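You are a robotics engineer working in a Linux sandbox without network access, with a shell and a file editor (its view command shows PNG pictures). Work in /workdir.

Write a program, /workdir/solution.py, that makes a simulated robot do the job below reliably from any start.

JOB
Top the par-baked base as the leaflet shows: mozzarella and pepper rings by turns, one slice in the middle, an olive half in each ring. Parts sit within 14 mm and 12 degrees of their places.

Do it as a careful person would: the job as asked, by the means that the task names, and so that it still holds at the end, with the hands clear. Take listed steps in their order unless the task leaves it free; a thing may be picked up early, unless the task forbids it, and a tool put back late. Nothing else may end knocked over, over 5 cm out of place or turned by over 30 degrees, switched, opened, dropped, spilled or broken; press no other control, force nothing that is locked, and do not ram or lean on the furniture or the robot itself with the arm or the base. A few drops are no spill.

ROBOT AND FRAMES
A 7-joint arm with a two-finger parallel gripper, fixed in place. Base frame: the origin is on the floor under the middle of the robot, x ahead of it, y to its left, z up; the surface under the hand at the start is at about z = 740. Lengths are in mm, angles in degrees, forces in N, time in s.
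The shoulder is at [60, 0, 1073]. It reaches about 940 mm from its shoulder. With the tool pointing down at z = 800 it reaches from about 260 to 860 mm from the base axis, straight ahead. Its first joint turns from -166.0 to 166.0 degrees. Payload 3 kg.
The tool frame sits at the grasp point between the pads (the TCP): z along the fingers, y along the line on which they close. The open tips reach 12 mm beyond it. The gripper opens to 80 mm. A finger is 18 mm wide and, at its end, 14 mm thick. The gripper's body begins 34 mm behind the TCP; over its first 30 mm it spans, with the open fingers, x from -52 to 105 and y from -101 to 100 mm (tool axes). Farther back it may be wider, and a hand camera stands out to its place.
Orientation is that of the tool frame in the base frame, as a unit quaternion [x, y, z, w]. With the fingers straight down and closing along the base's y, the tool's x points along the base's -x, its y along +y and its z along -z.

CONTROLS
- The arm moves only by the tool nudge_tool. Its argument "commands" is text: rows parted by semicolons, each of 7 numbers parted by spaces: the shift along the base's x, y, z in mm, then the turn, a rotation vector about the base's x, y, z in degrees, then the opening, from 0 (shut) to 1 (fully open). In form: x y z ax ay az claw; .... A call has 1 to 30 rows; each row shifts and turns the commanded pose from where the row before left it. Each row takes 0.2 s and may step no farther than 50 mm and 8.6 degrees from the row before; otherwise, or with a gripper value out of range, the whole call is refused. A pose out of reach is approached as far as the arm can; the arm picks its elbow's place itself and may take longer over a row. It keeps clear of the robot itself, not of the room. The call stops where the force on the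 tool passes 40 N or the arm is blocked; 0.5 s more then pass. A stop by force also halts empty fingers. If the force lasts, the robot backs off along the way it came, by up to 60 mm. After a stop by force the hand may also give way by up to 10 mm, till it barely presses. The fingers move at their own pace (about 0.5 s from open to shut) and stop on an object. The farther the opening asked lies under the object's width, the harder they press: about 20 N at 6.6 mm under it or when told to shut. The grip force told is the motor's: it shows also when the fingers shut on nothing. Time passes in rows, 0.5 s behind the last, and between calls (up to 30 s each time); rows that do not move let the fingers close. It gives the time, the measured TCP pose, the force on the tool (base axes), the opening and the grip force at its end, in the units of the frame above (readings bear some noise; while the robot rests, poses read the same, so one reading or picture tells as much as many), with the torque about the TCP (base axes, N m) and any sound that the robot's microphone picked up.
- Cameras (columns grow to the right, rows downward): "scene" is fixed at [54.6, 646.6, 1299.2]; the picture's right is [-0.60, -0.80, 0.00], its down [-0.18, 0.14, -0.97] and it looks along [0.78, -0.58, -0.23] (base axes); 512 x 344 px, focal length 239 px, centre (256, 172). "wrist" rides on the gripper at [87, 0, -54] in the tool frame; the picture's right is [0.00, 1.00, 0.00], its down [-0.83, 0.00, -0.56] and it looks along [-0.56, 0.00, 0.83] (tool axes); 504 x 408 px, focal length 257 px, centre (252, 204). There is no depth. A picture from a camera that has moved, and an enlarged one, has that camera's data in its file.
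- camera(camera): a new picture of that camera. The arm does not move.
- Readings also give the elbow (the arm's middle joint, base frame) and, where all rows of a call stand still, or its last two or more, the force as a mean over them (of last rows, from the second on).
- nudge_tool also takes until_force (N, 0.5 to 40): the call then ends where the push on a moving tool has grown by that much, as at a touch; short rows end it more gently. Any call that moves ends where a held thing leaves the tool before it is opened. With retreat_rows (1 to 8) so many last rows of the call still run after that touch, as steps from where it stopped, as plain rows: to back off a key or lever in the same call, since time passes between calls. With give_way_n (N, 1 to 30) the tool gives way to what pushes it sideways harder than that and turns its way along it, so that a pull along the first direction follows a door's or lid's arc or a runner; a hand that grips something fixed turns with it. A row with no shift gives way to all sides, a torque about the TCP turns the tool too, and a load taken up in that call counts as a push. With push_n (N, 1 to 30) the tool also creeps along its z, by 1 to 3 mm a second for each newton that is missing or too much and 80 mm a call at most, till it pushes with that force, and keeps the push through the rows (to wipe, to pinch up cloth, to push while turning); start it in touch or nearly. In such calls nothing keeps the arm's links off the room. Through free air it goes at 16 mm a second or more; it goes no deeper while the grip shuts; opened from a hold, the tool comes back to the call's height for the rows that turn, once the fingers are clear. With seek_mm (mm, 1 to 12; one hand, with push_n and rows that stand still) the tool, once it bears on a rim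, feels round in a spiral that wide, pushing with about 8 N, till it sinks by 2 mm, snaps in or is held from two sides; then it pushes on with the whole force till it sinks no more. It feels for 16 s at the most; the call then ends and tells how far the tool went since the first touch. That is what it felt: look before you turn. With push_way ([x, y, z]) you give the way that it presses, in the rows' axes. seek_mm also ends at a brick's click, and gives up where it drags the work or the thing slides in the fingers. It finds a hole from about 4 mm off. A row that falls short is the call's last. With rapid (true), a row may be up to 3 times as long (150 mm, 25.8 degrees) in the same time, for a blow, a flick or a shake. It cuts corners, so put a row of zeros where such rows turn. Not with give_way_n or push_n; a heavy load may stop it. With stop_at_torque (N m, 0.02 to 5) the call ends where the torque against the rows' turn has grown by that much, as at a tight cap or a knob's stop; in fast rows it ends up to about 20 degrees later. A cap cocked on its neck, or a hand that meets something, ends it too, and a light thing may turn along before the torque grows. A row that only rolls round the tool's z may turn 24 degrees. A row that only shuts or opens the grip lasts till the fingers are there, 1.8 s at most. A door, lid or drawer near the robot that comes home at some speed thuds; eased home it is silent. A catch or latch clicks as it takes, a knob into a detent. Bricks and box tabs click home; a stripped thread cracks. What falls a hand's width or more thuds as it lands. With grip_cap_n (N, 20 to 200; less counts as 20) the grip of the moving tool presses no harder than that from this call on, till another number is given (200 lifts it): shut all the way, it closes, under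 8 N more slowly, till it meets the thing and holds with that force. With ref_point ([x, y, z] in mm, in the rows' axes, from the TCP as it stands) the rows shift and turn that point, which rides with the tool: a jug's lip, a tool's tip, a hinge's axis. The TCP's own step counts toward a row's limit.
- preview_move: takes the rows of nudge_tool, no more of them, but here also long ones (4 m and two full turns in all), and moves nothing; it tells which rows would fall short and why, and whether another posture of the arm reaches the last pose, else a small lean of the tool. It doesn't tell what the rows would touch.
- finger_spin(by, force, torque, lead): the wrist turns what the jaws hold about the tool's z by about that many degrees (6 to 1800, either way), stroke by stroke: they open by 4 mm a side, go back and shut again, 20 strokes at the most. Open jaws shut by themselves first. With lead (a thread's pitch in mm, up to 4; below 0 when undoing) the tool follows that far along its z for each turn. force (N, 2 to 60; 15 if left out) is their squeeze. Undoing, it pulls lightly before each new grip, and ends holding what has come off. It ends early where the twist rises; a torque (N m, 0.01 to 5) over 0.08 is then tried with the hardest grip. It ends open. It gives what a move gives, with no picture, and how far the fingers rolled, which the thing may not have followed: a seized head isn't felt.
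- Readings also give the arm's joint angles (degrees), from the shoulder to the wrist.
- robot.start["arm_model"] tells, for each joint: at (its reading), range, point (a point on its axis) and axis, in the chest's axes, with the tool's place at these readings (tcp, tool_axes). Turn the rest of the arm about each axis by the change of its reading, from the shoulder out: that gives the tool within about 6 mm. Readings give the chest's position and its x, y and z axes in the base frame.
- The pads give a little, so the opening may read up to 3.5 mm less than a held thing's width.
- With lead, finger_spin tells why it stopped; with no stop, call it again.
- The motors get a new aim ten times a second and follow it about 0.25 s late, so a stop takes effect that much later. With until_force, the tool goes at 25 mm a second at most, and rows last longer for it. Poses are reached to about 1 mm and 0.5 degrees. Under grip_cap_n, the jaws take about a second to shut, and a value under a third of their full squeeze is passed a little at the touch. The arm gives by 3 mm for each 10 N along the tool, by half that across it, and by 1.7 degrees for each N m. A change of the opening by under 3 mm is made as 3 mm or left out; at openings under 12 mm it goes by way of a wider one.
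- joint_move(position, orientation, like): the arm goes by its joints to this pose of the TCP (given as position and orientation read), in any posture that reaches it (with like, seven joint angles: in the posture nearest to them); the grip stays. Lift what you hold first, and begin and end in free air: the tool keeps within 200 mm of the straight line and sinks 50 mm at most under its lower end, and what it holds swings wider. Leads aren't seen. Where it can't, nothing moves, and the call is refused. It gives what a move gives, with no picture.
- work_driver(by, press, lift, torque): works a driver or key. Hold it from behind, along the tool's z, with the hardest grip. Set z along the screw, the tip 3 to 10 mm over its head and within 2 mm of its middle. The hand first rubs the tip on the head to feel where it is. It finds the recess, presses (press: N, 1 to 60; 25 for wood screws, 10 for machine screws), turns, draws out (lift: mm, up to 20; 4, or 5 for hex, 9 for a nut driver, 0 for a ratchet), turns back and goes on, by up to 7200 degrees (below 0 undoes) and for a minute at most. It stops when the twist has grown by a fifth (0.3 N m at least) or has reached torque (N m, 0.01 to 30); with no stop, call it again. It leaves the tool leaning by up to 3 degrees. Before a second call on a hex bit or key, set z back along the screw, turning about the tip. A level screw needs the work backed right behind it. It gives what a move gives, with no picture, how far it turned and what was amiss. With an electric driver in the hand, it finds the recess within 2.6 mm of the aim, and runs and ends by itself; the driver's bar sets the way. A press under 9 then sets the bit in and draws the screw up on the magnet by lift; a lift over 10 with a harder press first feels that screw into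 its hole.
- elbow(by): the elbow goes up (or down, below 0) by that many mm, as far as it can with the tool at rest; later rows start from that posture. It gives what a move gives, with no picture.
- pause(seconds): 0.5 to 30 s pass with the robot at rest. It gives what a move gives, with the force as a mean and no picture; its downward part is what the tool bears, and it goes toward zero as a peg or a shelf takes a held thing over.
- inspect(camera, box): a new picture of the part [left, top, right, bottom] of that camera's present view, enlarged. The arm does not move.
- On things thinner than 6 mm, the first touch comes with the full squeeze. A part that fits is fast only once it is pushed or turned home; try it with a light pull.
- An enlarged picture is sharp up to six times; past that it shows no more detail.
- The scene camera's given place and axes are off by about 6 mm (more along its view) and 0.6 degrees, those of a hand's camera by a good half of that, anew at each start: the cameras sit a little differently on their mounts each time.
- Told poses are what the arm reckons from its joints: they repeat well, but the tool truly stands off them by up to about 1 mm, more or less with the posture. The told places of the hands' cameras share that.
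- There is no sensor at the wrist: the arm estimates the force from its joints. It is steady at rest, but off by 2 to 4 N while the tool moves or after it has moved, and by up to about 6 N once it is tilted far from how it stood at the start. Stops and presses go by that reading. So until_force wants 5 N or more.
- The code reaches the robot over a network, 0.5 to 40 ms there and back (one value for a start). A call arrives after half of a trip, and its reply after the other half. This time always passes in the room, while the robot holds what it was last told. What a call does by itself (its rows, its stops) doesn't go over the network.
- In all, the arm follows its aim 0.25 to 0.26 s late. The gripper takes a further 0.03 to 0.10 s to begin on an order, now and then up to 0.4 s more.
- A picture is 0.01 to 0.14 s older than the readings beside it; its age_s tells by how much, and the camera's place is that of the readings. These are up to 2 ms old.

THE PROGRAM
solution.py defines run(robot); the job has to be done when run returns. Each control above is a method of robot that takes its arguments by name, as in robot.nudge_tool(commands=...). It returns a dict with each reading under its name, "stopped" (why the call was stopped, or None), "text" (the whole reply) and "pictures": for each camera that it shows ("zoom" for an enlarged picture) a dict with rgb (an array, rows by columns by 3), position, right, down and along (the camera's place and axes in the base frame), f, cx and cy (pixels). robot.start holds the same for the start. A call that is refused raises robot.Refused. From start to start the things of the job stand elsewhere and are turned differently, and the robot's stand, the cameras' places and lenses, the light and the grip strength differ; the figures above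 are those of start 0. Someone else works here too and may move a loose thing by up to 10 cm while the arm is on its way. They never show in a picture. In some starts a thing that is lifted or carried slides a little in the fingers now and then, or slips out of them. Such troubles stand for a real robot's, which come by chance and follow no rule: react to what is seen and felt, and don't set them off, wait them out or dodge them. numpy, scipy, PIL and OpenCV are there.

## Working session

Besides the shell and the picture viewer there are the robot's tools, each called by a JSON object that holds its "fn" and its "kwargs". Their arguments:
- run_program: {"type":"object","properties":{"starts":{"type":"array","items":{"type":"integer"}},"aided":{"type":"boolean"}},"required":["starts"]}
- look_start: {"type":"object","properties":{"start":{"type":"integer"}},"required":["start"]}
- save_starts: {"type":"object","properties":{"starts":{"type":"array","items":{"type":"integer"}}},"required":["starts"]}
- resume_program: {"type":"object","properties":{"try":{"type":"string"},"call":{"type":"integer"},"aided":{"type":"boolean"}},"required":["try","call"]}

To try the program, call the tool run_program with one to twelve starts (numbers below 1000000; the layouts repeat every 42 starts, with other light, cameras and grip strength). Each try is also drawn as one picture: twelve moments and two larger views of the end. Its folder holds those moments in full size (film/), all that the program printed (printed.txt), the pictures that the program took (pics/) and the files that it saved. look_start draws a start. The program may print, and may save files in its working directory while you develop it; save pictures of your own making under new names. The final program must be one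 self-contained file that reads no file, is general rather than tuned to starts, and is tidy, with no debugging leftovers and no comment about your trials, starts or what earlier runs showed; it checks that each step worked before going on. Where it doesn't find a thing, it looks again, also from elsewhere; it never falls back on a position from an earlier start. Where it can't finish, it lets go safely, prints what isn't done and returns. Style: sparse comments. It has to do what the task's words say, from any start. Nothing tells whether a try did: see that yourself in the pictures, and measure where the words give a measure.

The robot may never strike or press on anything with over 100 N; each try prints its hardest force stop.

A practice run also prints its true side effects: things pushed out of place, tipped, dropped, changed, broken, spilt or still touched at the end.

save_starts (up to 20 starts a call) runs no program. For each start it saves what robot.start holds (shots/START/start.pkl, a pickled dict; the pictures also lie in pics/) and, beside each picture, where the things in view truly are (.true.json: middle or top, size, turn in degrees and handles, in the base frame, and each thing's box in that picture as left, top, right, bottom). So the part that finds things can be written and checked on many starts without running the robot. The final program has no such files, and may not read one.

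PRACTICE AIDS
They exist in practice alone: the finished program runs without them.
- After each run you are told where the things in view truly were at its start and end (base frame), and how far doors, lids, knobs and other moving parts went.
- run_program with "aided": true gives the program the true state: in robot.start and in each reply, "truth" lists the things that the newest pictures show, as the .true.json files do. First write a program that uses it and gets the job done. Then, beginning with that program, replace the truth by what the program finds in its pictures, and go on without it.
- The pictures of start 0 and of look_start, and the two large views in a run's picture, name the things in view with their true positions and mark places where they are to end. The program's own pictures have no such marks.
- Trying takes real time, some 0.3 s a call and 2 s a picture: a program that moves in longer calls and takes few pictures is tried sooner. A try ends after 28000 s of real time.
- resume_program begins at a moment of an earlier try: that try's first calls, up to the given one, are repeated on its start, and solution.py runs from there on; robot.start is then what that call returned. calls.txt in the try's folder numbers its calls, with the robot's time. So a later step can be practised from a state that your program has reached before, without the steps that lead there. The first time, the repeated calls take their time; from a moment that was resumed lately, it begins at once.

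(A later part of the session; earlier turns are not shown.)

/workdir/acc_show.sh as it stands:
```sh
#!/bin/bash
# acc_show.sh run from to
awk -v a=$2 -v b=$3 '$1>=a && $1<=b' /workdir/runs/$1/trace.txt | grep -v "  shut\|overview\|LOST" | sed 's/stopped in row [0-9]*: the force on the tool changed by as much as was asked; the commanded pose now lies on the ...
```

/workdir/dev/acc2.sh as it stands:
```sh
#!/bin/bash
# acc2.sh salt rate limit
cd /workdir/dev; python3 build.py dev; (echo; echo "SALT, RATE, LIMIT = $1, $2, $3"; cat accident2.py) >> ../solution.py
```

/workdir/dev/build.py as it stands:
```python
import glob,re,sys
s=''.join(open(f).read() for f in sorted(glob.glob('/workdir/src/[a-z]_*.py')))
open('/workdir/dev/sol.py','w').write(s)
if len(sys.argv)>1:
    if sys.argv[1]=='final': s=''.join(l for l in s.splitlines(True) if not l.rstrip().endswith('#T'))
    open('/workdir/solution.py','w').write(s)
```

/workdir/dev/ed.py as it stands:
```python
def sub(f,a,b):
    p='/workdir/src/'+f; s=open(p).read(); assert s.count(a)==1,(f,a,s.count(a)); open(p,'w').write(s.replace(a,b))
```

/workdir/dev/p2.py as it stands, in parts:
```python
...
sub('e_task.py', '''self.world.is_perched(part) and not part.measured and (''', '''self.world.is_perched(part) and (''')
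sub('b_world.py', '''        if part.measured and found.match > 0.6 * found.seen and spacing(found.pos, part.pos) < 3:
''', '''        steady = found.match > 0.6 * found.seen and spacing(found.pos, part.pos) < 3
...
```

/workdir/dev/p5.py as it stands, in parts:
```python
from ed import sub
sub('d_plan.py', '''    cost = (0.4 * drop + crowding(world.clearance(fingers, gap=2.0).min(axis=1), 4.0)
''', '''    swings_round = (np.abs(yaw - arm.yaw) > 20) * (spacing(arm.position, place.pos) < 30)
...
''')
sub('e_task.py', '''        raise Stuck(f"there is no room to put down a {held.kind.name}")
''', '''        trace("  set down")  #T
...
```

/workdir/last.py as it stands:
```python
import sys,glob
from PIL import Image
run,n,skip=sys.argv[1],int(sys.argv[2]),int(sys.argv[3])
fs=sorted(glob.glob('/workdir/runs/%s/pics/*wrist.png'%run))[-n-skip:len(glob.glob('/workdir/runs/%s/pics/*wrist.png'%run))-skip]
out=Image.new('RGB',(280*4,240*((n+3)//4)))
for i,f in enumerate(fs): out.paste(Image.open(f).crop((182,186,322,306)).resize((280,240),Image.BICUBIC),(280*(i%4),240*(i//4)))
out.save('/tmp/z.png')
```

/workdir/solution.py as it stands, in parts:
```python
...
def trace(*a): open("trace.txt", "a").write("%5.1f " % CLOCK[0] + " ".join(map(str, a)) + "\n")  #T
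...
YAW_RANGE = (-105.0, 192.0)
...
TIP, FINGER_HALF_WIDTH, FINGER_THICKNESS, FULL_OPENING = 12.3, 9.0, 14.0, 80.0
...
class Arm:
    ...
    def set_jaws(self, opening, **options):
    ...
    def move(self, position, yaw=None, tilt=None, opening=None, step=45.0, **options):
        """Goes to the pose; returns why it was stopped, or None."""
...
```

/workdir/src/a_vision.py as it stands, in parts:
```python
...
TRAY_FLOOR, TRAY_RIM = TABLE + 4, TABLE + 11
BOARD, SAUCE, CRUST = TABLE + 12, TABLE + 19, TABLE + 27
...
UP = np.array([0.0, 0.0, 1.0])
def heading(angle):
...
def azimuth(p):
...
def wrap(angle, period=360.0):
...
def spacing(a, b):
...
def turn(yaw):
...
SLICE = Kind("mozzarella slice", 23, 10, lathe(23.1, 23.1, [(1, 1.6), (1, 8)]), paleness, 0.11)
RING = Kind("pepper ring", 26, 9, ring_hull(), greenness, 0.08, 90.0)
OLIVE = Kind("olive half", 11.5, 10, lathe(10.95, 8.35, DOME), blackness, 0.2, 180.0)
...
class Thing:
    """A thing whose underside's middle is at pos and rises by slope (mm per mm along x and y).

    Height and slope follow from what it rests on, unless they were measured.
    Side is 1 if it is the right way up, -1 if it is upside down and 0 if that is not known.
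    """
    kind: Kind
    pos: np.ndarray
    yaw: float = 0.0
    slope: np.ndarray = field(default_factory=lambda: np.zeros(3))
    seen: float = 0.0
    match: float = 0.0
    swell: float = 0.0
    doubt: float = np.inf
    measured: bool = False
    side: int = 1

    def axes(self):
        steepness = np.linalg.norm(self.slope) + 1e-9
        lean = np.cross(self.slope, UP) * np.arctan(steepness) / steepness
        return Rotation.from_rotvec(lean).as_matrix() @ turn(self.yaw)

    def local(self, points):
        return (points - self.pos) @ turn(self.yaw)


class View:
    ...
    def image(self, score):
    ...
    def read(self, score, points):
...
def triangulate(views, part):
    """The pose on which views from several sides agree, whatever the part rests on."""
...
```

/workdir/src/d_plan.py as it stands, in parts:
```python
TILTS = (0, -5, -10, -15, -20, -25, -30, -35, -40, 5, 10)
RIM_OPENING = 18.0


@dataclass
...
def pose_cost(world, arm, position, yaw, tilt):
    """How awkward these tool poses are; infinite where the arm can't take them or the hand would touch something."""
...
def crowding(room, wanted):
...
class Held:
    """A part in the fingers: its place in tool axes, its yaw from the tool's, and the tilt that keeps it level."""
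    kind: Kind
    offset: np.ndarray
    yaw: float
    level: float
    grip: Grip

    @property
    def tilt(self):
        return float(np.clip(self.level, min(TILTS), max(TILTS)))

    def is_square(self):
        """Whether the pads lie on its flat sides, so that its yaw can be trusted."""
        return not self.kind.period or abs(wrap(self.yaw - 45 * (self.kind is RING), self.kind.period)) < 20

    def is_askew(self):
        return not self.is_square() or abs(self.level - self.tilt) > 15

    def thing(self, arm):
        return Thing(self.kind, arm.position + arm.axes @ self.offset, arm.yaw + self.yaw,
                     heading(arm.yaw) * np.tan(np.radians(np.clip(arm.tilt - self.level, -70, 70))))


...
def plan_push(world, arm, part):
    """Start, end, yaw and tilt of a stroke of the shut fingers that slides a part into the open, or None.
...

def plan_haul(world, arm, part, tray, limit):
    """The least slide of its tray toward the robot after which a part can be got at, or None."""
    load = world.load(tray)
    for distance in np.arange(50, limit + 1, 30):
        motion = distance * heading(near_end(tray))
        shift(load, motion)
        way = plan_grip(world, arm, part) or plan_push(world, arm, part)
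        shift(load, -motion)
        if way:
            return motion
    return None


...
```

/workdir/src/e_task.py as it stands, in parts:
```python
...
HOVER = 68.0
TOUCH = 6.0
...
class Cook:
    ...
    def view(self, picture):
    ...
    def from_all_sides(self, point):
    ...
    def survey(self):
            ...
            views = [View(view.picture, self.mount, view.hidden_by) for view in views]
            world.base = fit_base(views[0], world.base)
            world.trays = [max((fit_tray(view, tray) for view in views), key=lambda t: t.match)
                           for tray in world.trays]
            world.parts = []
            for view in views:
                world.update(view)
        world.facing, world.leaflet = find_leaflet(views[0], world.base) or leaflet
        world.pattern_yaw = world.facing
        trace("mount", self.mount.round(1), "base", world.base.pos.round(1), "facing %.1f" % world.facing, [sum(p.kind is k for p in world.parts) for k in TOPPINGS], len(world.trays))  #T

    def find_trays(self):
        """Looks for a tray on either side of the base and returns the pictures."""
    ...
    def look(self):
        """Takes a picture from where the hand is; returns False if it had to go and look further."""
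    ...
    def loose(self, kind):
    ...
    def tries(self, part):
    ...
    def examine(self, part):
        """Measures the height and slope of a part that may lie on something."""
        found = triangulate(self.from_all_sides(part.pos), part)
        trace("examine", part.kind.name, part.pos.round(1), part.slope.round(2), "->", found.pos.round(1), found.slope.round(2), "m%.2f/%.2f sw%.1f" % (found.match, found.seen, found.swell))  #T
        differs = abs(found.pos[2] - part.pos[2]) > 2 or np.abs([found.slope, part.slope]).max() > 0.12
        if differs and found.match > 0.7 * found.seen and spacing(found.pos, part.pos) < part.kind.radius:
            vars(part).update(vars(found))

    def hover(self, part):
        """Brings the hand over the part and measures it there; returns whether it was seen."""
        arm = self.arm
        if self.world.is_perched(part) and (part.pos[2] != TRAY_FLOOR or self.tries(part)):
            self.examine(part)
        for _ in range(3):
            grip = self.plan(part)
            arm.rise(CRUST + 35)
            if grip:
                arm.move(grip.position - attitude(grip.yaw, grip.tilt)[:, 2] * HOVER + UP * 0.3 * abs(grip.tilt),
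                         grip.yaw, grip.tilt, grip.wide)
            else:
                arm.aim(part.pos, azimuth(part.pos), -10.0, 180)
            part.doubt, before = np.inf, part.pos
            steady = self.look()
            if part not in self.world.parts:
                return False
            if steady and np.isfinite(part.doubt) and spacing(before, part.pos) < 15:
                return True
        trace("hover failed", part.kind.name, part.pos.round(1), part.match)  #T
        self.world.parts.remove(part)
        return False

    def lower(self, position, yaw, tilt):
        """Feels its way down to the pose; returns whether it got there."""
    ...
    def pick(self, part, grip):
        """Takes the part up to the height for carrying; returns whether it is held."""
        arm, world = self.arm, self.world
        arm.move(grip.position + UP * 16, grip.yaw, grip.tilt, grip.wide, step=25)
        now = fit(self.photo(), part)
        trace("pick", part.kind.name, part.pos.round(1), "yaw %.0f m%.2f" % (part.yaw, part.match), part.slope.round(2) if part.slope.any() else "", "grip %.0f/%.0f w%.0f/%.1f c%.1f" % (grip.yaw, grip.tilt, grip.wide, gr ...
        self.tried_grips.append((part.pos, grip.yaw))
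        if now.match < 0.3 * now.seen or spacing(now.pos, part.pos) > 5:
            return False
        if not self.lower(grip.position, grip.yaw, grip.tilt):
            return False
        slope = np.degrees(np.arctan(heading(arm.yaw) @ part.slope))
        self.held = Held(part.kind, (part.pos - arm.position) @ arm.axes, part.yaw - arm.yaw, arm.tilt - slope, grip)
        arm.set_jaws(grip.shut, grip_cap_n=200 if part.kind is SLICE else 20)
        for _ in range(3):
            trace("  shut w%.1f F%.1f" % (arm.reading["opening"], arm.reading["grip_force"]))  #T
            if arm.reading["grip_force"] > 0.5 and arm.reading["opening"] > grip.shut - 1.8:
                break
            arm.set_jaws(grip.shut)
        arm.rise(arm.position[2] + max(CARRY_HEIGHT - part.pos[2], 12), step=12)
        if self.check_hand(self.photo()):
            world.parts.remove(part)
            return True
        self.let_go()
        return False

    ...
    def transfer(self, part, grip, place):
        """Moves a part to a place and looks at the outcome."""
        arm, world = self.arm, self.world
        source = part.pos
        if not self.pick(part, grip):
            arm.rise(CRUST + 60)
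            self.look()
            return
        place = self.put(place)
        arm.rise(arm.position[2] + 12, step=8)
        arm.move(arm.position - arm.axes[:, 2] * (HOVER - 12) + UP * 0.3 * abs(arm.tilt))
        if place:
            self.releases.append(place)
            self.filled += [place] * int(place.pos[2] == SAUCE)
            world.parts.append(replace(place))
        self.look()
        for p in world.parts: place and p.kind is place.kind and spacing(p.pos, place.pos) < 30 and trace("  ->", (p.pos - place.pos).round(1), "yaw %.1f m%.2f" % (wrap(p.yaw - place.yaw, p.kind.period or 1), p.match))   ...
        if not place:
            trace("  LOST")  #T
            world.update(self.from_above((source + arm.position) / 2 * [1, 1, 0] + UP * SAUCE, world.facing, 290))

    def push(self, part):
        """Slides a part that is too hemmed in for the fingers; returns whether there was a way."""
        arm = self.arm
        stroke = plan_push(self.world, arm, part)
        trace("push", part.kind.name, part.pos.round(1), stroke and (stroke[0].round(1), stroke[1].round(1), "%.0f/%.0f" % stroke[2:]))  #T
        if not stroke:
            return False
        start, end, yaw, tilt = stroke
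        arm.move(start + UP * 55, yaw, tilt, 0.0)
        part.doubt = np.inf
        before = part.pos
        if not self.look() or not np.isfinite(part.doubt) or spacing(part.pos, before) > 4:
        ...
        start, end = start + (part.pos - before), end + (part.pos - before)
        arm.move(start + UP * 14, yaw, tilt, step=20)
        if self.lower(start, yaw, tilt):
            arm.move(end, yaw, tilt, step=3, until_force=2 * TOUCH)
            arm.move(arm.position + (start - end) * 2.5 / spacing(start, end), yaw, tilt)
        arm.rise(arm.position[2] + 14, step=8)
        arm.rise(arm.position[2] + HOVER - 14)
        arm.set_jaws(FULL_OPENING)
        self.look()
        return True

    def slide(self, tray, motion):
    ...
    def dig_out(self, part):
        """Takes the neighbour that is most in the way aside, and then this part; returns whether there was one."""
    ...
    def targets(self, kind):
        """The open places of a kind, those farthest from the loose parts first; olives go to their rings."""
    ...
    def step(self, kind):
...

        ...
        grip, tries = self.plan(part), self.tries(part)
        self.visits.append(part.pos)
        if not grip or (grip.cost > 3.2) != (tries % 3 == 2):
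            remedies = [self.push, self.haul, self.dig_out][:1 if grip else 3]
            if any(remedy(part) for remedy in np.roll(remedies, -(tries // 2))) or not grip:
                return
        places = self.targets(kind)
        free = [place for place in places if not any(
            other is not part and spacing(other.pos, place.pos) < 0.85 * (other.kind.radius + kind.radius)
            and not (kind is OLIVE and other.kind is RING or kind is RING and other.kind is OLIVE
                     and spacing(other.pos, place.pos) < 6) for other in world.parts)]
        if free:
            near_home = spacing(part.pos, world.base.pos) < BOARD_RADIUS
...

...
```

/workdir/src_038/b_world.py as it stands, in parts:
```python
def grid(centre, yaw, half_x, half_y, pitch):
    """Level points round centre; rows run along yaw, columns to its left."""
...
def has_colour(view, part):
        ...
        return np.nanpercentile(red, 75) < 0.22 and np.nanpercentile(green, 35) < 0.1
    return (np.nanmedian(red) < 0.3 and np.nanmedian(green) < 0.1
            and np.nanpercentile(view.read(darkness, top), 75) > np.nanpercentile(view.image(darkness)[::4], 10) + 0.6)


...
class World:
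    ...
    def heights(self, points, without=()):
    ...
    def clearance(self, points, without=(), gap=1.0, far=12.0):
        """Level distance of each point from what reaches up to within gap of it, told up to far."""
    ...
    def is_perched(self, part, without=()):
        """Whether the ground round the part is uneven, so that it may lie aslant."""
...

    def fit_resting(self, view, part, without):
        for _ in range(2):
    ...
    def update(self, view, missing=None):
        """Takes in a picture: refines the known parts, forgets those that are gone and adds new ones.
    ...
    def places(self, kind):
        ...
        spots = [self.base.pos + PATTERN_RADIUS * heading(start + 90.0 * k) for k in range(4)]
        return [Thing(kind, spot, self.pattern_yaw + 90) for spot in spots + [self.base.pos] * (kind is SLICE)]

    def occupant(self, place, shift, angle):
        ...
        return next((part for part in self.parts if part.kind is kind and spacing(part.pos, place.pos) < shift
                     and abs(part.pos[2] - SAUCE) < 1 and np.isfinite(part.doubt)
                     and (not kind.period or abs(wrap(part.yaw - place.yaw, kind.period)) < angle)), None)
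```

View /tmp/z.png

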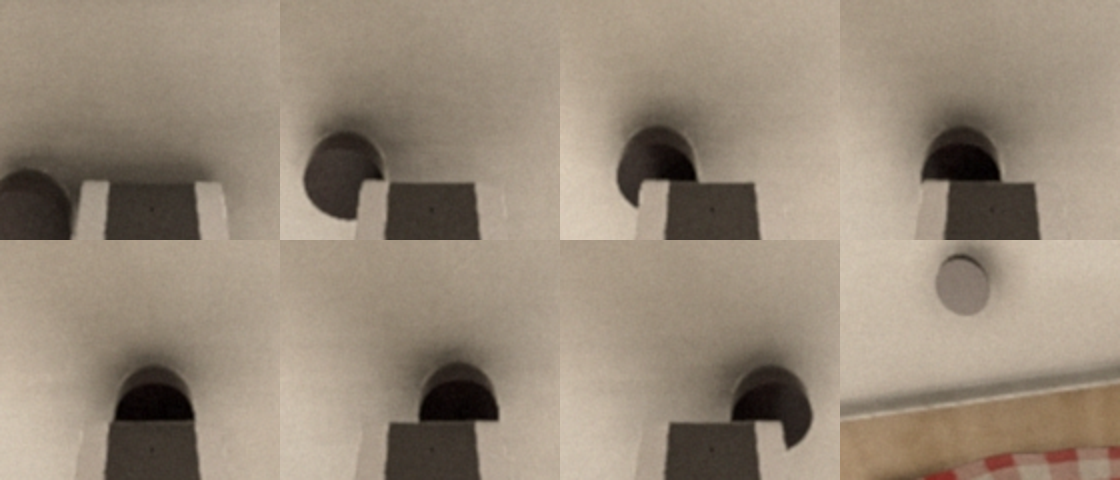

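```bash
cd /workdir/dev; (cat sol.py exp_roll.py; echo "TESTS=[(90,0,[(-3,2),(0,2),(22,12),(27,13.6),(33,13.8),(39,13.8),(45,13.8),(51,13.8)])]") > ../solution.py
```

```text
(no output)
```

{"fn": "resume_program", "kwargs": {"try": "039_start143", "call": 391}}

```text
start 143: the program ran to its end; ended at 533 s after 27 calls; force stops 0; side effects: none; picture: runs/043_start143/film.png
truly, at the start (base frame, mm): mozzarella slice middle [579.0, 221.0, 749.0], turned -138.0 degrees; mozzarella slice middle [637.0, 303.0, 749.0], turned 54.0 degrees; mozzarella slice middle [682.0, 224.0, 749.0], turned 11.0 degrees; mozzarella slice middle [723.0, 305.0, 749.0], turned 172.0 degrees; mozzarella slice middle [767.0, 226.0, 749.0], turned -161.0 degrees; green pepper ring middle [752.0, -250.0, 748.0], turned 45.0 degrees; green pepper ring middle [752.0, -330.0, 748.0], turned 92.0 degrees; green pepper ring middle [672.0, -250.0, 748.0], turned 26.0 degrees; green pepper ring middle [672.0, -330.0, 748.0], turned 17.0 degrees; black olive half middle [609.0, -255.0, 749.0], turned 178.0 degrees; black olive half middle [606.0, -399.0, 745.0], turned -50.0 degrees; black olive half middle [544.0, -263.0, 749.0], turned -101.0 degrees; black olive half middle [567.0, -325.0, 749.0], turned 165.0 degrees; par-baked base middle [662.0, -20.0, 759.0], turned -90.0 degrees; round serving board middle [662.0, -20.0, 746.0], turned -90.0 degrees; white tray middle [667.0, -290.0, 745.0], turned -90.0 degrees
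truly, at the end (base frame, mm): mozzarella slice middle [663.0, -19.0, 764.0], turned -138.0 degrees; mozzarella slice middle [716.0, 34.0, 764.0], turned 32.0 degrees; mozzarella slice middle [610.0, 34.0, 764.0], turned -53.0 degrees; mozzarella slice middle [716.0, -73.0, 764.0], turned 113.0 degrees; mozzarella slice middle [609.0, -73.0, 764.0], turned -160.0 degrees; green pepper ring middle [662.0, 58.0, 763.0], turned 90.0 degrees; green pepper ring middle [586.0, -19.0, 763.0], turned 90.0 degrees; green pepper ring middle [737.0, -20.0, 763.0], turned 90.0 degrees; green pepper ring middle [593.0, -261.0, 748.0], turned 0.0 degrees; black olive half middle [737.0, -21.0, 764.0], turned -89.0 degrees; black olive half middle [687.0, -323.0, 749.0], turned -77.0 degrees; white tray middle [663.0, -291.0, 745.0], turned -91.0 degrees; napkin middle [662.0, -571.0, 756.0], its own corners [[703.0, -603.0, 741.0], [651.0, -662.0, 756.0], [558.0, -541.0, 741.0], [760.0, -445.0, 741.0]], 34% lying open; par-baked base middle [662.0, -20.0, 759.0], turned -90.0 degrees; round serving board middle [662.0, -20.0, 746.0], turned -90.0 degrees; garden pizza leaflet middle [932.0, -20.0, 873.0], turned -90.0 degrees
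[-0.1  0.1 -0.3] [-0.5, -0.1, 1.4]
[0.9 0.  0.1] [-0.9, -1.0, 1.5]
[-0.3 -0.2 -0.3] [-1.0, -0.8, 0.9]
[-0.6 -0.3  1.8] [-1.5, -0.5, 3.6]
[ 2.3 -0.8  2.8] [0.7, -1.2, 6.9]
[ 0.7 -0.4  1.6] [2.8, -0.6, 10.1]
[-3.   1.  -4.6] [-0.3, -0.7, 4.0]
-> [ 685.7 -322.8  743.3] [ 0.02 -0.01  0.  ] -78 1.0
```

```bash
cd /workdir; python3 last.py 043_start143 8 4
```

```text
(no output)
```

View /tmp/z.png

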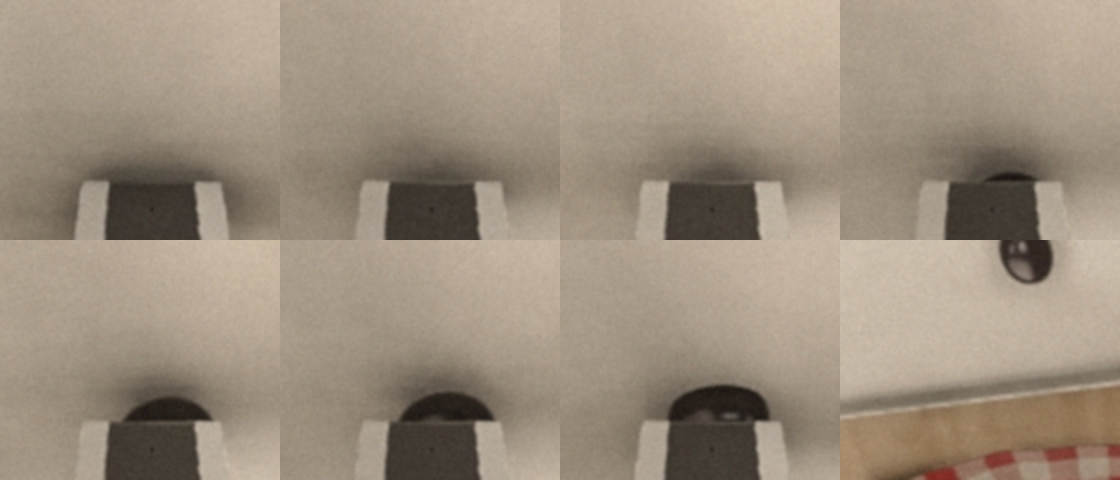

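```bash
cd /workdir/dev; cat > e1.py <<'EOF'
from ed import sub
sub('a_vision.py','''    side: int = 1

''','''    side: int = 0

    @property
    def upright(self):
        return self.side > 0 or self.kind is not OLIVE

''')
sub('a_vision.py','''    Side is 1 if it is the right way up, -1 if it is upside down and 0 if that is not known.
''','''    An olive's side is 1 if its dome is up, -1 if it is down and 0 if that is not known.
''')
sub('b_world.py','''    return (np.nanmedian(red) < 0.3 and np.nanmedian(green) < 0.1
            and np.nanpercentile(view.read(darkness, top), 75) > np.nanpercentile(view.image(darkness)[::4], 10) + 0.6)
''','''    dark = np.nanpercentile(view.read(darkness, top), 75) > np.nanpercentile(view.image(darkness)[::4], 10) + 0.6
    return np.nanmedian(red) < 0.3 and np.nanmedian(green) < 0.1 and (dark or part.side < 0)
''')
sub('b_world.py','''    def fit_resting(self''','''    def is_ringed(self, part):
        return part.kind is OLIVE and any(p.kind is RING and spacing(p.pos, part.pos) < 16 for p in self.parts)

    def fit_resting(self''')
sub('b_world.py','''        return [Thing(kind, spot, self.pattern_yaw + 90) for spot in spots + [self.base.pos] * (kind is SLICE)]
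''','''        return [Thing(kind, spot, self.pattern_yaw + 90, side=1) for spot in spots + [self.base.pos] * (kind is SLICE)]
''')
sub('b_world.py','''and abs(part.pos[2] - SAUCE) < 1 and np.isfinite(part.doubt)
''','''and abs(part.pos[2] - SAUCE) < 1 and np.isfinite(part.doubt) and part.upright
''')
sub('d_plan.py','''RIM_OPENING = 18.0
''','''RIM_OPENING = 18.0
ROLLING_STROKE = np.array([[-20.5, 0, 2.0], [8.5, 0, 13.5], [34.5, 0, 14.3]])
''')
sub('d_plan.py','''    level: float
    grip: Grip
''','''    level: float
    upright: bool
    grip: Grip
''')
sub('d_plan.py','''        return not self.is_square() or abs(self.level - self.tilt) > 15
''','''        return not self.upright or not self.is_square() or abs(self.level - self.tilt) > 15
''')
sub('d_plan.py','''def plan_haul(''','''def plan_roll(world, arm, part):
    """Positions and yaw of a rising stroke of the shut fingers that rolls an olive half over, or None."""
    middle, best = azimuth(part.pos) + np.mean(YAW_RANGE), (np.inf, None)
    for way, half_turn in itertools.product((part.yaw - 90, part.yaw + 90), (0, 180)):
        stroke, yaw = part.pos + ROLLING_STROKE @ turn(way).T + UP * TIP, middle + wrap(way + half_turn - middle)
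        lane = grid(part.pos + 8 * heading(way) + UP * 2, way, 40, 16, 4)
        cost = (crowding(world.clearance(lane, [part]).min(), 5.0)
                + pose_cost(world, arm, stroke, np.full(3, yaw), np.zeros(3)).max())
        best = min(best, (cost, (stroke, yaw)), key=lambda b: b[0])
    return best[1]


def plan_haul(''')
sub('e_task.py','''        world.pattern_yaw = world.facing
        trace("mount"''','''        world.pattern_yaw = world.facing
        for part in world.parts:
            part.side = int(part.pos[2] == TRAY_FLOOR)
        trace("mount"''')
sub('e_task.py','''        """Measures the height and slope of a part that may lie on something."""
        found = triangulate(self.from_all_sides(part.pos), part)
''','''        """Measures the height and slope of a part that may lie on something, and which way up an olive lies.

        An olive that is upside down shows the outline of one that floats 5 mm over the ground.
        """
        world = self.world
        found = triangulate(self.from_all_sides(part.pos), replace(part, side=0))
''')
sub('e_task.py','''        differs = abs(found.pos[2] - part.pos[2]) > 2 or np.abs([found.slope, part.slope]).max() > 0.12
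        if differs and found.match > 0.7 * found.seen and spacing(found.pos, part.pos) < part.kind.radius:
            vars(part).update(vars(found))
''','''        if found.match < 0.6 * found.seen or spacing(found.pos, part.pos) > part.kind.radius:
            part.side = int(not world.is_perched(part))
            return
        rise = found.pos[2] - world.heights(found.pos[None], [part])[0]
        lies_flat = abs(rise) < 2.5 and np.linalg.norm(found.slope) < 0.3
        if part.kind is OLIVE and (lies_flat or not world.is_perched(found, [part]) and abs(rise) < 8):
            vars(part).update(vars(found), pos=found.pos - UP * rise, slope=np.zeros(3), side=-1 if rise > 3 else 1)
        elif found.match > 0.7 * found.seen and (
                abs(found.pos[2] - part.pos[2]) > 2 or np.abs([found.slope, part.slope]).max() > 0.12):
            vars(part).update(vars(found))
''')
sub('e_task.py','''        if self.world.is_perched(part) and (part.pos[2] != TRAY_FLOOR or self.tries(part)):
''','''        if not part.upright or self.world.is_perched(part) and (part.pos[2] != TRAY_FLOOR or self.tries(part)):
''')
sub('e_task.py','''        if not self.lower(grip.position, grip.yaw, grip.tilt):
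            return False
        slope = np.degrees(np.arctan(heading(arm.yaw) @ part.slope))
        self.held = Held(part.kind, (part.pos - arm.position) @ arm.axes, part.yaw - arm.yaw, arm.tilt - slope, grip)
''','''        if not self.lower(grip.position, grip.yaw, grip.tilt):
            return False
        level = arm.tilt - np.degrees(np.arctan(heading(arm.yaw) @ part.slope))
        self.held = Held(part.kind, (part.pos - arm.position) @ arm.axes, part.yaw - arm.yaw, level, part.upright, grip)
''')
sub('e_task.py','''        if not self.pick(part, grip):
            arm.rise(CRUST + 60)
''','''        if not self.pick(part, grip):
            part.side = min(part.side, 0)
            arm.rise(CRUST + 60)
''')
sub('e_task.py','''            world.parts.append(replace(place))
''','''            world.parts.append(replace(place, side=min(place.side, part.side)))
''')
sub('e_task.py','''        arm.move(start + UP * 14, yaw, tilt, step=20)
        if self.lower(start, yaw, tilt):
            arm.move(end, yaw, tilt, step=3, until_force=2 * TOUCH)
            arm.move(arm.position + (start - end) * 2.5 / spacing(start, end), yaw, tilt)
        arm.rise(arm.position[2] + 14, step=8)
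        arm.rise(arm.position[2] + HOVER - 14)
        arm.set_jaws(FULL_OPENING)
        self.look()
        return True
''','''        self.stroke(part, [start, end, end + (start - end) * 2.5 / spacing(start, end)], yaw, tilt)
        return True

    def roll(self, part):
        """Turns an olive half on a tray dome up; returns whether there was room for that."""
        plan = part.pos[2] == TRAY_FLOOR and plan_roll(self.world, self.arm, part)
        trace("roll", part.pos.round(1), plan and plan[1])  #T
        if plan:
            positions, yaw = plan
            self.arm.move(positions[0] + UP * 55, yaw, 0.0, 0.0)
            self.stroke(part, positions, yaw, 0.0)
        return bool(plan)

    def stroke(self, part, positions, yaw, tilt):
        """Moves a part by leading the shut fingers through these positions, and looks at the outcome."""
        arm = self.arm
        arm.move(positions[0] + UP * 14, yaw, tilt, step=20)
        if self.lower(positions[0], yaw, tilt):
            for position in positions[1:]:
                if arm.move(position, yaw, tilt, step=3, until_force=2 * TOUCH):
                    break
        part.side = min(part.side, 0)
        arm.rise(arm.position[2] + 14, step=8)
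        arm.rise(arm.position[2] + HOVER - 14)
        arm.set_jaws(FULL_OPENING)
        self.look()
''')
sub('e_task.py','''        self.visits.append(part.pos)
        if not grip or''','''        self.visits.append(part.pos)
        if part.side < 0 and self.roll(part) or world.is_ringed(part) and self.dig_out(part):
            return
        if not grip or''')
sub('e_task.py','''        places = self.targets(kind)
        free = [place for place in places if not any(
            other is not part and spacing(other.pos, place.pos) < 0.85 * (other.kind.radius + kind.radius)
            and not (kind is OLIVE and other.kind is RING or kind is RING and other.kind is OLIVE
                     and spacing(other.pos, place.pos) < 6) for other in world.parts)]
''','''        places, stray_olives = self.targets(kind), self.loose(OLIVE)

        def blocks(other, place):
            apart = spacing(other.pos, place.pos)
            nests = {kind, other.kind} == {RING, OLIVE} and (kind is OLIVE or apart < 6 and other not in stray_olives)
            return other is not part and not nests and apart < 0.85 * (other.kind.radius + kind.radius)

        free = [place for place in places if not any(blocks(other, place) for other in world.parts)]
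''')
sub('e_task.py','''        stroke = plan_push(self.world, arm, part)
        trace("push", part.kind.name, part.pos.round(1), stroke and (stroke[0].round(1), stroke[1].round(1), "%.0f/%.0f" % stroke[2:]))  #T
        if not stroke:
            return False
        start, end, yaw, tilt = stroke
''','''        plan = plan_push(self.world, arm, part)
        trace("push", part.kind.name, part.pos.round(1), plan and (plan[0].round(1), plan[1].round(1), "%.0f/%.0f" % plan[2:]))  #T
        if not plan:
            return False
        start, end, yaw, tilt = plan
''')
EOF
python3 e1.py; python3 build.py dev; grep -n "def examine" -A26 ../src/e_task.py; awk 'length>120 && !/#T$/' ../solution.py
```

```text
228:    def examine(self, part):
229-        """Measures the height and slope of a part that may lie on something, and which way up an olive lies.
230-
231-        An olive that is upside down shows the outline of one that floats 5 mm over the ground.
232-        """
233-        world = self.world
234-        found = triangulate(self.from_all_sides(part.pos), replace(part, side=0))
235-        trace("examine", part.kind.name, part.pos.round(1), part.slope.round(2), "->", found.pos.round(1), found.slope.round(2), "m%.2f/%.2f sw%.1f" % (found.match, found.seen, found.swell))  #T
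236-        if found.match < 0.6 * found.seen or spacing(found.pos, part.pos) > part.kind.radius:
237-            part.side = int(not world.is_perched(part))
238-            return
239-        rise = found.pos[2] - world.heights(found.pos[None], [part])[0]
240-        lies_flat = abs(rise) < 2.5 and np.linalg.norm(found.slope) < 0.3
241-        if part.kind is OLIVE and (lies_flat or not world.is_perched(found, [part]) and abs(rise) < 8):
242-            vars(part).update(vars(found), pos=found.pos - UP * rise, slope=np.zeros(3), side=-1 if rise > 3 else 1)
243-        elif found.match > 0.7 * found.seen and (
244-                abs(found.pos[2] - part.pos[2]) > 2 or np.abs([found.slope, part.slope]).max() > 0.12):
245-            vars(part).update(vars(found))
246-
247-    def hover(self, part):
248-        """Brings the hand over the part and measures it there; returns whether it was seen."""
249-        arm = self.arm
250-        if not part.upright or self.world.is_perched(part) and (part.pos[2] != TRAY_FLOOR or self.tries(part)):
251-            self.examine(part)
252-        for _ in range(3):
253-            grip = self.plan(part)
254-            arm.rise(CRUST + 35)
```

```bash
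cd /workdir/dev; cat > e1.py <<'EOF'
from ed import sub
sub('e_task.py','''            part.side = int(not world.is_perched(part))
            return
        rise = found.pos[2] - world.heights(found.pos[None], [part])[0]
        lies_flat''','''            part.side = part.side or int(not world.is_perched(part))
            return
        ground = np.append(found.pos[:2], world.heights(found.pos[None], [part]))
        rise = found.pos[2] - ground[2]
        lies_flat''')
sub('e_task.py','''pos=found.pos - UP * rise, slope''','''pos=ground, slope''')
EOF
python3 e1.py; python3 build.py dev; grep -n "t=\|olive" ../runs/032_start12/trace.txt | sed -n 1,30p | cut -c1-160
```

```text
111:456.6 pick olive half [ 657.  -257.9  744. ] yaw -1 m1.00  grip -1/0 w28/13.8 c0.0 now [ 0.  -0.1] 1.00/1.00
117:478.3 pick olive half [ 659.4 -327.8  744. ] yaw -11 m1.00  grip -11/0 w28/13.8 c0.0 now [-0.4 -0. ] 1.00/1.00
120:484.4 ACCIDENT olive half near [ 724. -217.  795.] row 5/15
122:496.1    new olive half [ 723.8 -218.4  744. ] [0. 0. 0.] m1.00 sw-0.1 9
123:502.7 pick olive half [ 612.4 -275.6  744. ] yaw 52 m1.00  grip 37/0 w28/14.2 c0.7 now [-0.6 -0.1] 1.00/1.00
129:522.4 pick olive half [ 623.4 -370.7  744. ] yaw 59 m1.00  grip 89/0 w29/15.2 c1.6 now [-0.5  0.3] 1.00/1.00
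133:534.6 pick olive half [ 724.  -218.2  744. ] yaw 31 m1.00  grip 83/0 w31/17.1 c1.9 now [-0.2  0.1] 1.00/1.00
136:539.5 ACCIDENT olive half near [675. -90. 794.] row 5/10
138:557.9 pick olive half [ 623.  -369.8  744. ] yaw 94 m0.94  grip -86/0 w28/13.8 c1.5 now [-0.   0.5] 0.83/1.00
144:571.4 search olive half
146:583.2    new olive half [ 683.6 -100.9  759. ] [0. 0. 0.] m1.00 sw0.3 9
147:595.9 examine olive half [ 683.6 -100.9  759. ] [0. 0. 0.] -> [ 683.6 -103.6  764.5] [0.59 0.62 0.  ] m0.62/1.00 sw0.4
148:599.6 push olive half [ 685.  -103.4  764.5] (array([707.7, -97.3, 782.6]), array([ 682.6, -104.1,  782.6]), '15/0')
149:603.4    gone olive half [ 685.  -103.4  764.5] m0.64 False False
150:603.4 search olive half
152:614.0    new olive half [ 683.4 -101.3  759. ] [0. 0. 0.] m0.97 sw0.2 9
153:626.5 examine olive half [ 683.4 -101.3  759. ] [0. 0. 0.] -> [ 683.7 -103.9  764.8] [0.52 0.5  0.  ] m0.67/1.00 sw0.1
154:630.4 push olive half [ 684.5 -104.2  764.8] (array([707.2, -98.1, 782.6]), array([ 682.1, -104.8,  782.6]), '15/0')
155:634.7    gone olive half [ 684.5 -104.2  764.8] m0.64 False False
156:634.7 search olive half
158:645.9    new olive half [ 683.8 -101.1  759. ] [0. 0. 0.] m1.00 sw0.3 9
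159:658.8 examine olive half [ 683.8 -101.1  759. ] [0. 0. 0.] -> [ 683.4 -103.5  764.5] [0.54 0.66 0.  ] m0.66/1.00 sw0.4
160:666.1 pick olive half [ 684.8 -103.5  764.5] yaw 192 m1.00 [0.54 0.66 0.  ] grip 50/10 w30/15.8 c7.1 now [0.5 1. ] 1.00/1.00
165:689.4 examine olive half [682.2 -98.8 760.4] [0. 0. 0.] -> [ 680.6 -101.9  765.1] [0.28 0.18 0.  ] m0.78/1.00 sw0.1
166:693.4 push olive half [ 680.6 -101.8  765.1] None
167:697.3 pick olive half [ 680.6 -101.8  765.1] yaw 198 m0.98 [0.28 0.18 0.  ] grip 25/10 w28/13.9 c4.8 now [0.1 0.1] 0.86/1.00
173:710.0    gone olive half [ 680.7 -101.7  765.1] m0.69 False False
175:710.0 search olive half
177:719.5    new olive half [680.3 -98.6 759. ] [0. 0. 0.] m0.91 sw0.4 9
178:732.2 examine olive half [680.3 -98.6 759. ] [0. 0. 0.] -> [ 680.3 -101.6  765.3] [0.23 0.25 0.  ] m0.78/1.00 sw0.1
```

{"fn": "resume_program", "kwargs": {"try": "038_start143", "call": 286}}

```text
start 143: the program ran to its end; ended at 607 s after 157 calls; force stops 0; side effects: none; picture: runs/044_start143/film.png
truly, at the start (base frame, mm): mozzarella slice middle [579.0, 221.0, 749.0], turned -138.0 degrees; mozzarella slice middle [637.0, 303.0, 749.0], turned 54.0 degrees; mozzarella slice middle [682.0, 224.0, 749.0], turned 11.0 degrees; mozzarella slice middle [723.0, 305.0, 749.0], turned 172.0 degrees; mozzarella slice middle [767.0, 226.0, 749.0], turned -161.0 degrees; green pepper ring middle [752.0, -250.0, 748.0], turned 45.0 degrees; green pepper ring middle [752.0, -330.0, 748.0], turned 92.0 degrees; green pepper ring middle [672.0, -250.0, 748.0], turned 26.0 degrees; green pepper ring middle [672.0, -330.0, 748.0], turned 17.0 degrees; black olive half middle [609.0, -255.0, 749.0], turned 178.0 degrees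; black olive half middle [606.0, -399.0, 745.0], turned -50.0 degrees; black olive half middle [544.0, -263.0, 749.0], turned -101.0 degrees; black olive half middle [567.0, -325.0, 749.0], turned 165.0 degrees; par-baked base middle [662.0, -20.0, 759.0], turned -90.0 degrees; round serving board middle [662.0, -20.0, 746.0], turned -90.0 degrees; white tray middle [667.0, -290.0, 745.0], turned -90.0 degrees
truly, at the end (base frame, mm): mozzarella slice middle [663.0, -19.0, 764.0], turned -138.0 degrees; mozzarella slice middle [716.0, 34.0, 764.0], turned 32.0 degrees; mozzarella slice middle [610.0, 34.0, 764.0], turned -53.0 degrees; mozzarella slice middle [716.0, -73.0, 764.0], turned 113.0 degrees; mozzarella slice middle [609.0, -73.0, 764.0], turned -160.0 degrees; green pepper ring middle [662.0, 58.0, 763.0], turned 90.0 degrees; green pepper ring middle [586.0, -19.0, 763.0], turned 90.0 degrees; green pepper ring middle [737.0, -20.0, 763.0], turned 90.0 degrees; green pepper ring middle [662.0, -94.0, 763.0], turned 0.0 degrees; black olive half middle [737.0, -21.0, 764.0], turned -89.0 degrees; black olive half middle [585.0, -18.0, 764.0], turned -92.0 degrees; black olive half middle [661.0, -95.0, 764.0], turned -89.0 degrees; black olive half middle [661.0, 56.0, 764.0], turned -88.0 degrees; par-baked base middle [662.0, -20.0, 759.0], turned -90.0 degrees; round serving board middle [662.0, -20.0, 746.0], turned -90.0 degrees; white tray middle [668.0, -290.0, 745.0], turned -90.0 degrees
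```

```bash
cd /workdir; ./acc_show.sh 044_start143 395 2000 150
```

```text
398.9 STOP [ 665.7 -239.3 755.7] [ 665.9 -239.1 748.3] [-0.6, -0.7, 2.1]
401.7 STOP [ 666. -239.4 755.7] [ 665.9 -239.1 748.3] [0.1, -0.9, 1.2]
402.6 height [-0.6 -0.6]
414.8 examine olive [676.9 -97.5 759. ] [0. 0. 0.] -> [673.5 -94.7 764.8] [0.52 0.03 0. ] m0.82/1.00 sw-0.0
428.8 pick ring [660.3 -96.2 759. ] yaw -0 m1.00 grip -45/-20 w53/42.0 c3.1 now [0.3 0. ] 1.00/1.00
433.0 hand [-11.7 -0.5 13. ] yaw -4.7 m0.61/0.66 sw0.1 True w43.7 F6.2
435.0 hand [-12.2 -0.5 12.8] yaw -0.4 m0.61/0.66 sw-0.3 True w43.7 F5.1
437.9 put [ 596.8 -255.6 744. ] drop 2.5 yaw -45 [ 0.6 -0.2 -0.3]
441.2 -> [-0.7 0. 0. ] yaw 0.3 m1.00
450.9 examine olive [672.5 -95.4 764.8] [0.52 0.03 0. ] -> [674.4 -94.7 764.4] [-0.01 -0. 0. ] m1.00/1.00 sw-0.4
456.4 pick olive [674.5 -94.7 759. ] yaw -75 m1.00 grip 60/0 w31/16.5 c1.7 now [ 0.3 -0.5] 1.00/1.00
460.6 hand [-7.3 0.6 14.2] yaw 23.3 m0.48/0.69 sw0.3 True w18.3 F5.0
463.0 hand [-7.4 0.2 14.2] yaw 17.7 m0.48/0.61 sw0.3 True w18.3 F5.5
465.9 put [ 655.9 -319.2 744. ] drop 2.5 yaw 75 [ 0. -0.3 0.2]
469.2 -> [-3.6 -5.9 0. ] yaw 9.2 m0.91
473.5 pick ring [ 596.9 -256.1 744. ] yaw 0 m1.00 grip 45/0 w58/42.0 c0.1 now [-0.2 -0.1] 1.00/1.00
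478.1 hand [ 0.7 2.1 14.9] yaw -1.0 m0.53/0.62 sw0.2 True w43.7 F6.5
480.1 hand [ 0.5 0.8 14.9] yaw -3.6 m0.45/0.59 sw0.3 True w43.7 F7.2
483.4 put [660.4 -95.1 759. ] drop 10.0 yaw 45 [ 0.2 -0.1 0.6]
486.8 -> [0. 0.8 0. ] yaw -0.1 m1.00
499.3 examine olive [734.4 -21.2 759. ] [0. 0. 0.] -> [735.2 -21. 758.6] [0.01 0.03 0. ] m0.91/1.00 sw-0.3
515.8 examine olive [660.3 55.8 759. ] [0. 0. 0.] -> [660. 56.1 758.7] [-0. 0.01 0. ] m0.96/1.00 sw-0.3
532.4 examine olive [583.9 -18. 759. ] [0. 0. 0.] -> [583.7 -18. 759. ] [0. 0.03 0. ] m0.95/1.00 sw-0.3
549.5 examine olive [ 652.1 -324.8 744. ] [0. 0. 0.] -> [ 652.1 -325.1 748.9] [-0.11 -0. 0. ] m0.71/1.00 sw-0.1
551.0 roll [ 653. -324.9 744. ] 22.010949499518816
567.9 gone olive [ 653. -324.9 744. ] m0.00 False True
567.9 new olive [ 688.5 -304.5 744. ] [0. 0. 0.] m1.00 sw-0.2 9
579.5 examine olive [ 688.5 -304.5 744. ] [0. 0. 0.] -> [ 688.5 -304.3 743.7] [-0. -0.01 0. ] m1.00/1.00 sw-0.2
586.4 pick olive [ 688.4 -304.2 744. ] yaw -45 m1.00 grip -45/0 w28/13.8 c0.1 now [0. 0.1] 1.00/1.00
591.0 hand [-0.1 -0.7 14.6] yaw 1.9 m0.52/0.52 sw0.1 True w16.4 F8.4
593.4 hand [-0.6 -1.4 14.6] yaw 0.8 m0.52/0.56 sw0.2 True w16.4 F8.6
595.7 put [660.6 -94.2 759. ] drop 10.0 yaw -91 [ 0.3 -0.4 0.2]
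599.0 -> [-1.3 -0.8 0. ] yaw -2.6 m0.80
```

```bash
cd /workdir; cat dev/accident2.py; f=$(ls runs/044_start143/pics/*wrist.png | tail -1); python3 -c "
from PIL import Image
Image.open('$f').resize((1008,816),Image.BICUBIC).save('/tmp/z.png')"
```

```text
_put, _rng, _n = Cook.put, [], {}


def put(self, place):
    arm, world, held = self.arm, self.world, self.held
    if not _rng:
        _rng.append(np.random.default_rng(int(abs(sum(self.robot.start["position"])) * 10) + SALT))
    r = _rng[0]
    plan = plan_release(world, arm, held, place)
    if plan and _n.get(held.kind, 0) < LIMIT and r.random() < RATE and spacing(arm.position, plan[0]) > 120:
        _n[held.kind] = _n.get(held.kind, 0) + 1
        position, yaw = plan
        level = (position + attitude(yaw, held.tilt) @ held.offset)[2]
        rows = arm.path(position + UP * max(CARRY_HEIGHT - level, 6), yaw, held.tilt, 30)[:28]
        rows = np.vstack([rows, np.zeros((2, 6))])
        k = int(r.integers(1, len(rows) - 1))
        claws = [arm.opening / 80 if i < k else held.grip.wide / 80 for i in range(len(rows))]
        trace("ACCIDENT", held.kind.name, "near", (arm.position + rows[:k, :3].sum(0)).round(), "row %d/%d" % (k, len(rows)))
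        for first, last in ((0, len(rows)),):
            arm.take(self.robot.nudge_tool(commands="; ".join(" ".join(f"{v:.4f}" for v in (*s, c)) for s, c in zip(rows, claws))))
        self.let_go()
        return None
    return _put(self, place)


Cook.put = put
```

View /tmp/z.png

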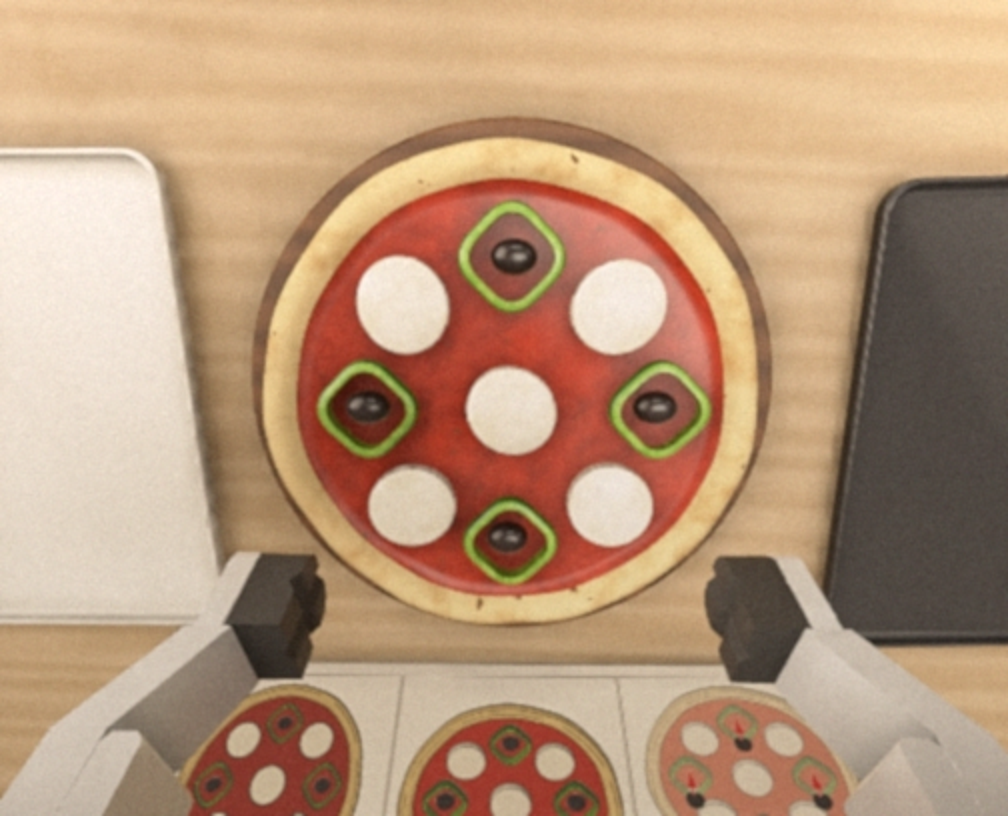

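```bash
cd /workdir/dev; sed -e 's/if plan and _n/if plan and held.kind is OLIVE and place.pos[2] == SAUCE and _n/' -e 's/k = int(r.integers(1, len(rows) - 1))/k = int(r.integers(max(1, len(rows) - 7), len(rows) - 1))/' accident2.py > accident3.py; sed 's/accident2/accident3/' acc2.sh > acc3.sh; chmod +x acc3.sh; ./acc3.sh 11 0.6 3; cp -r ../src ../src_044; tail -5 ../solution.py
```

```text
        return None
    return _put(self, place)


Cook.put = put
```

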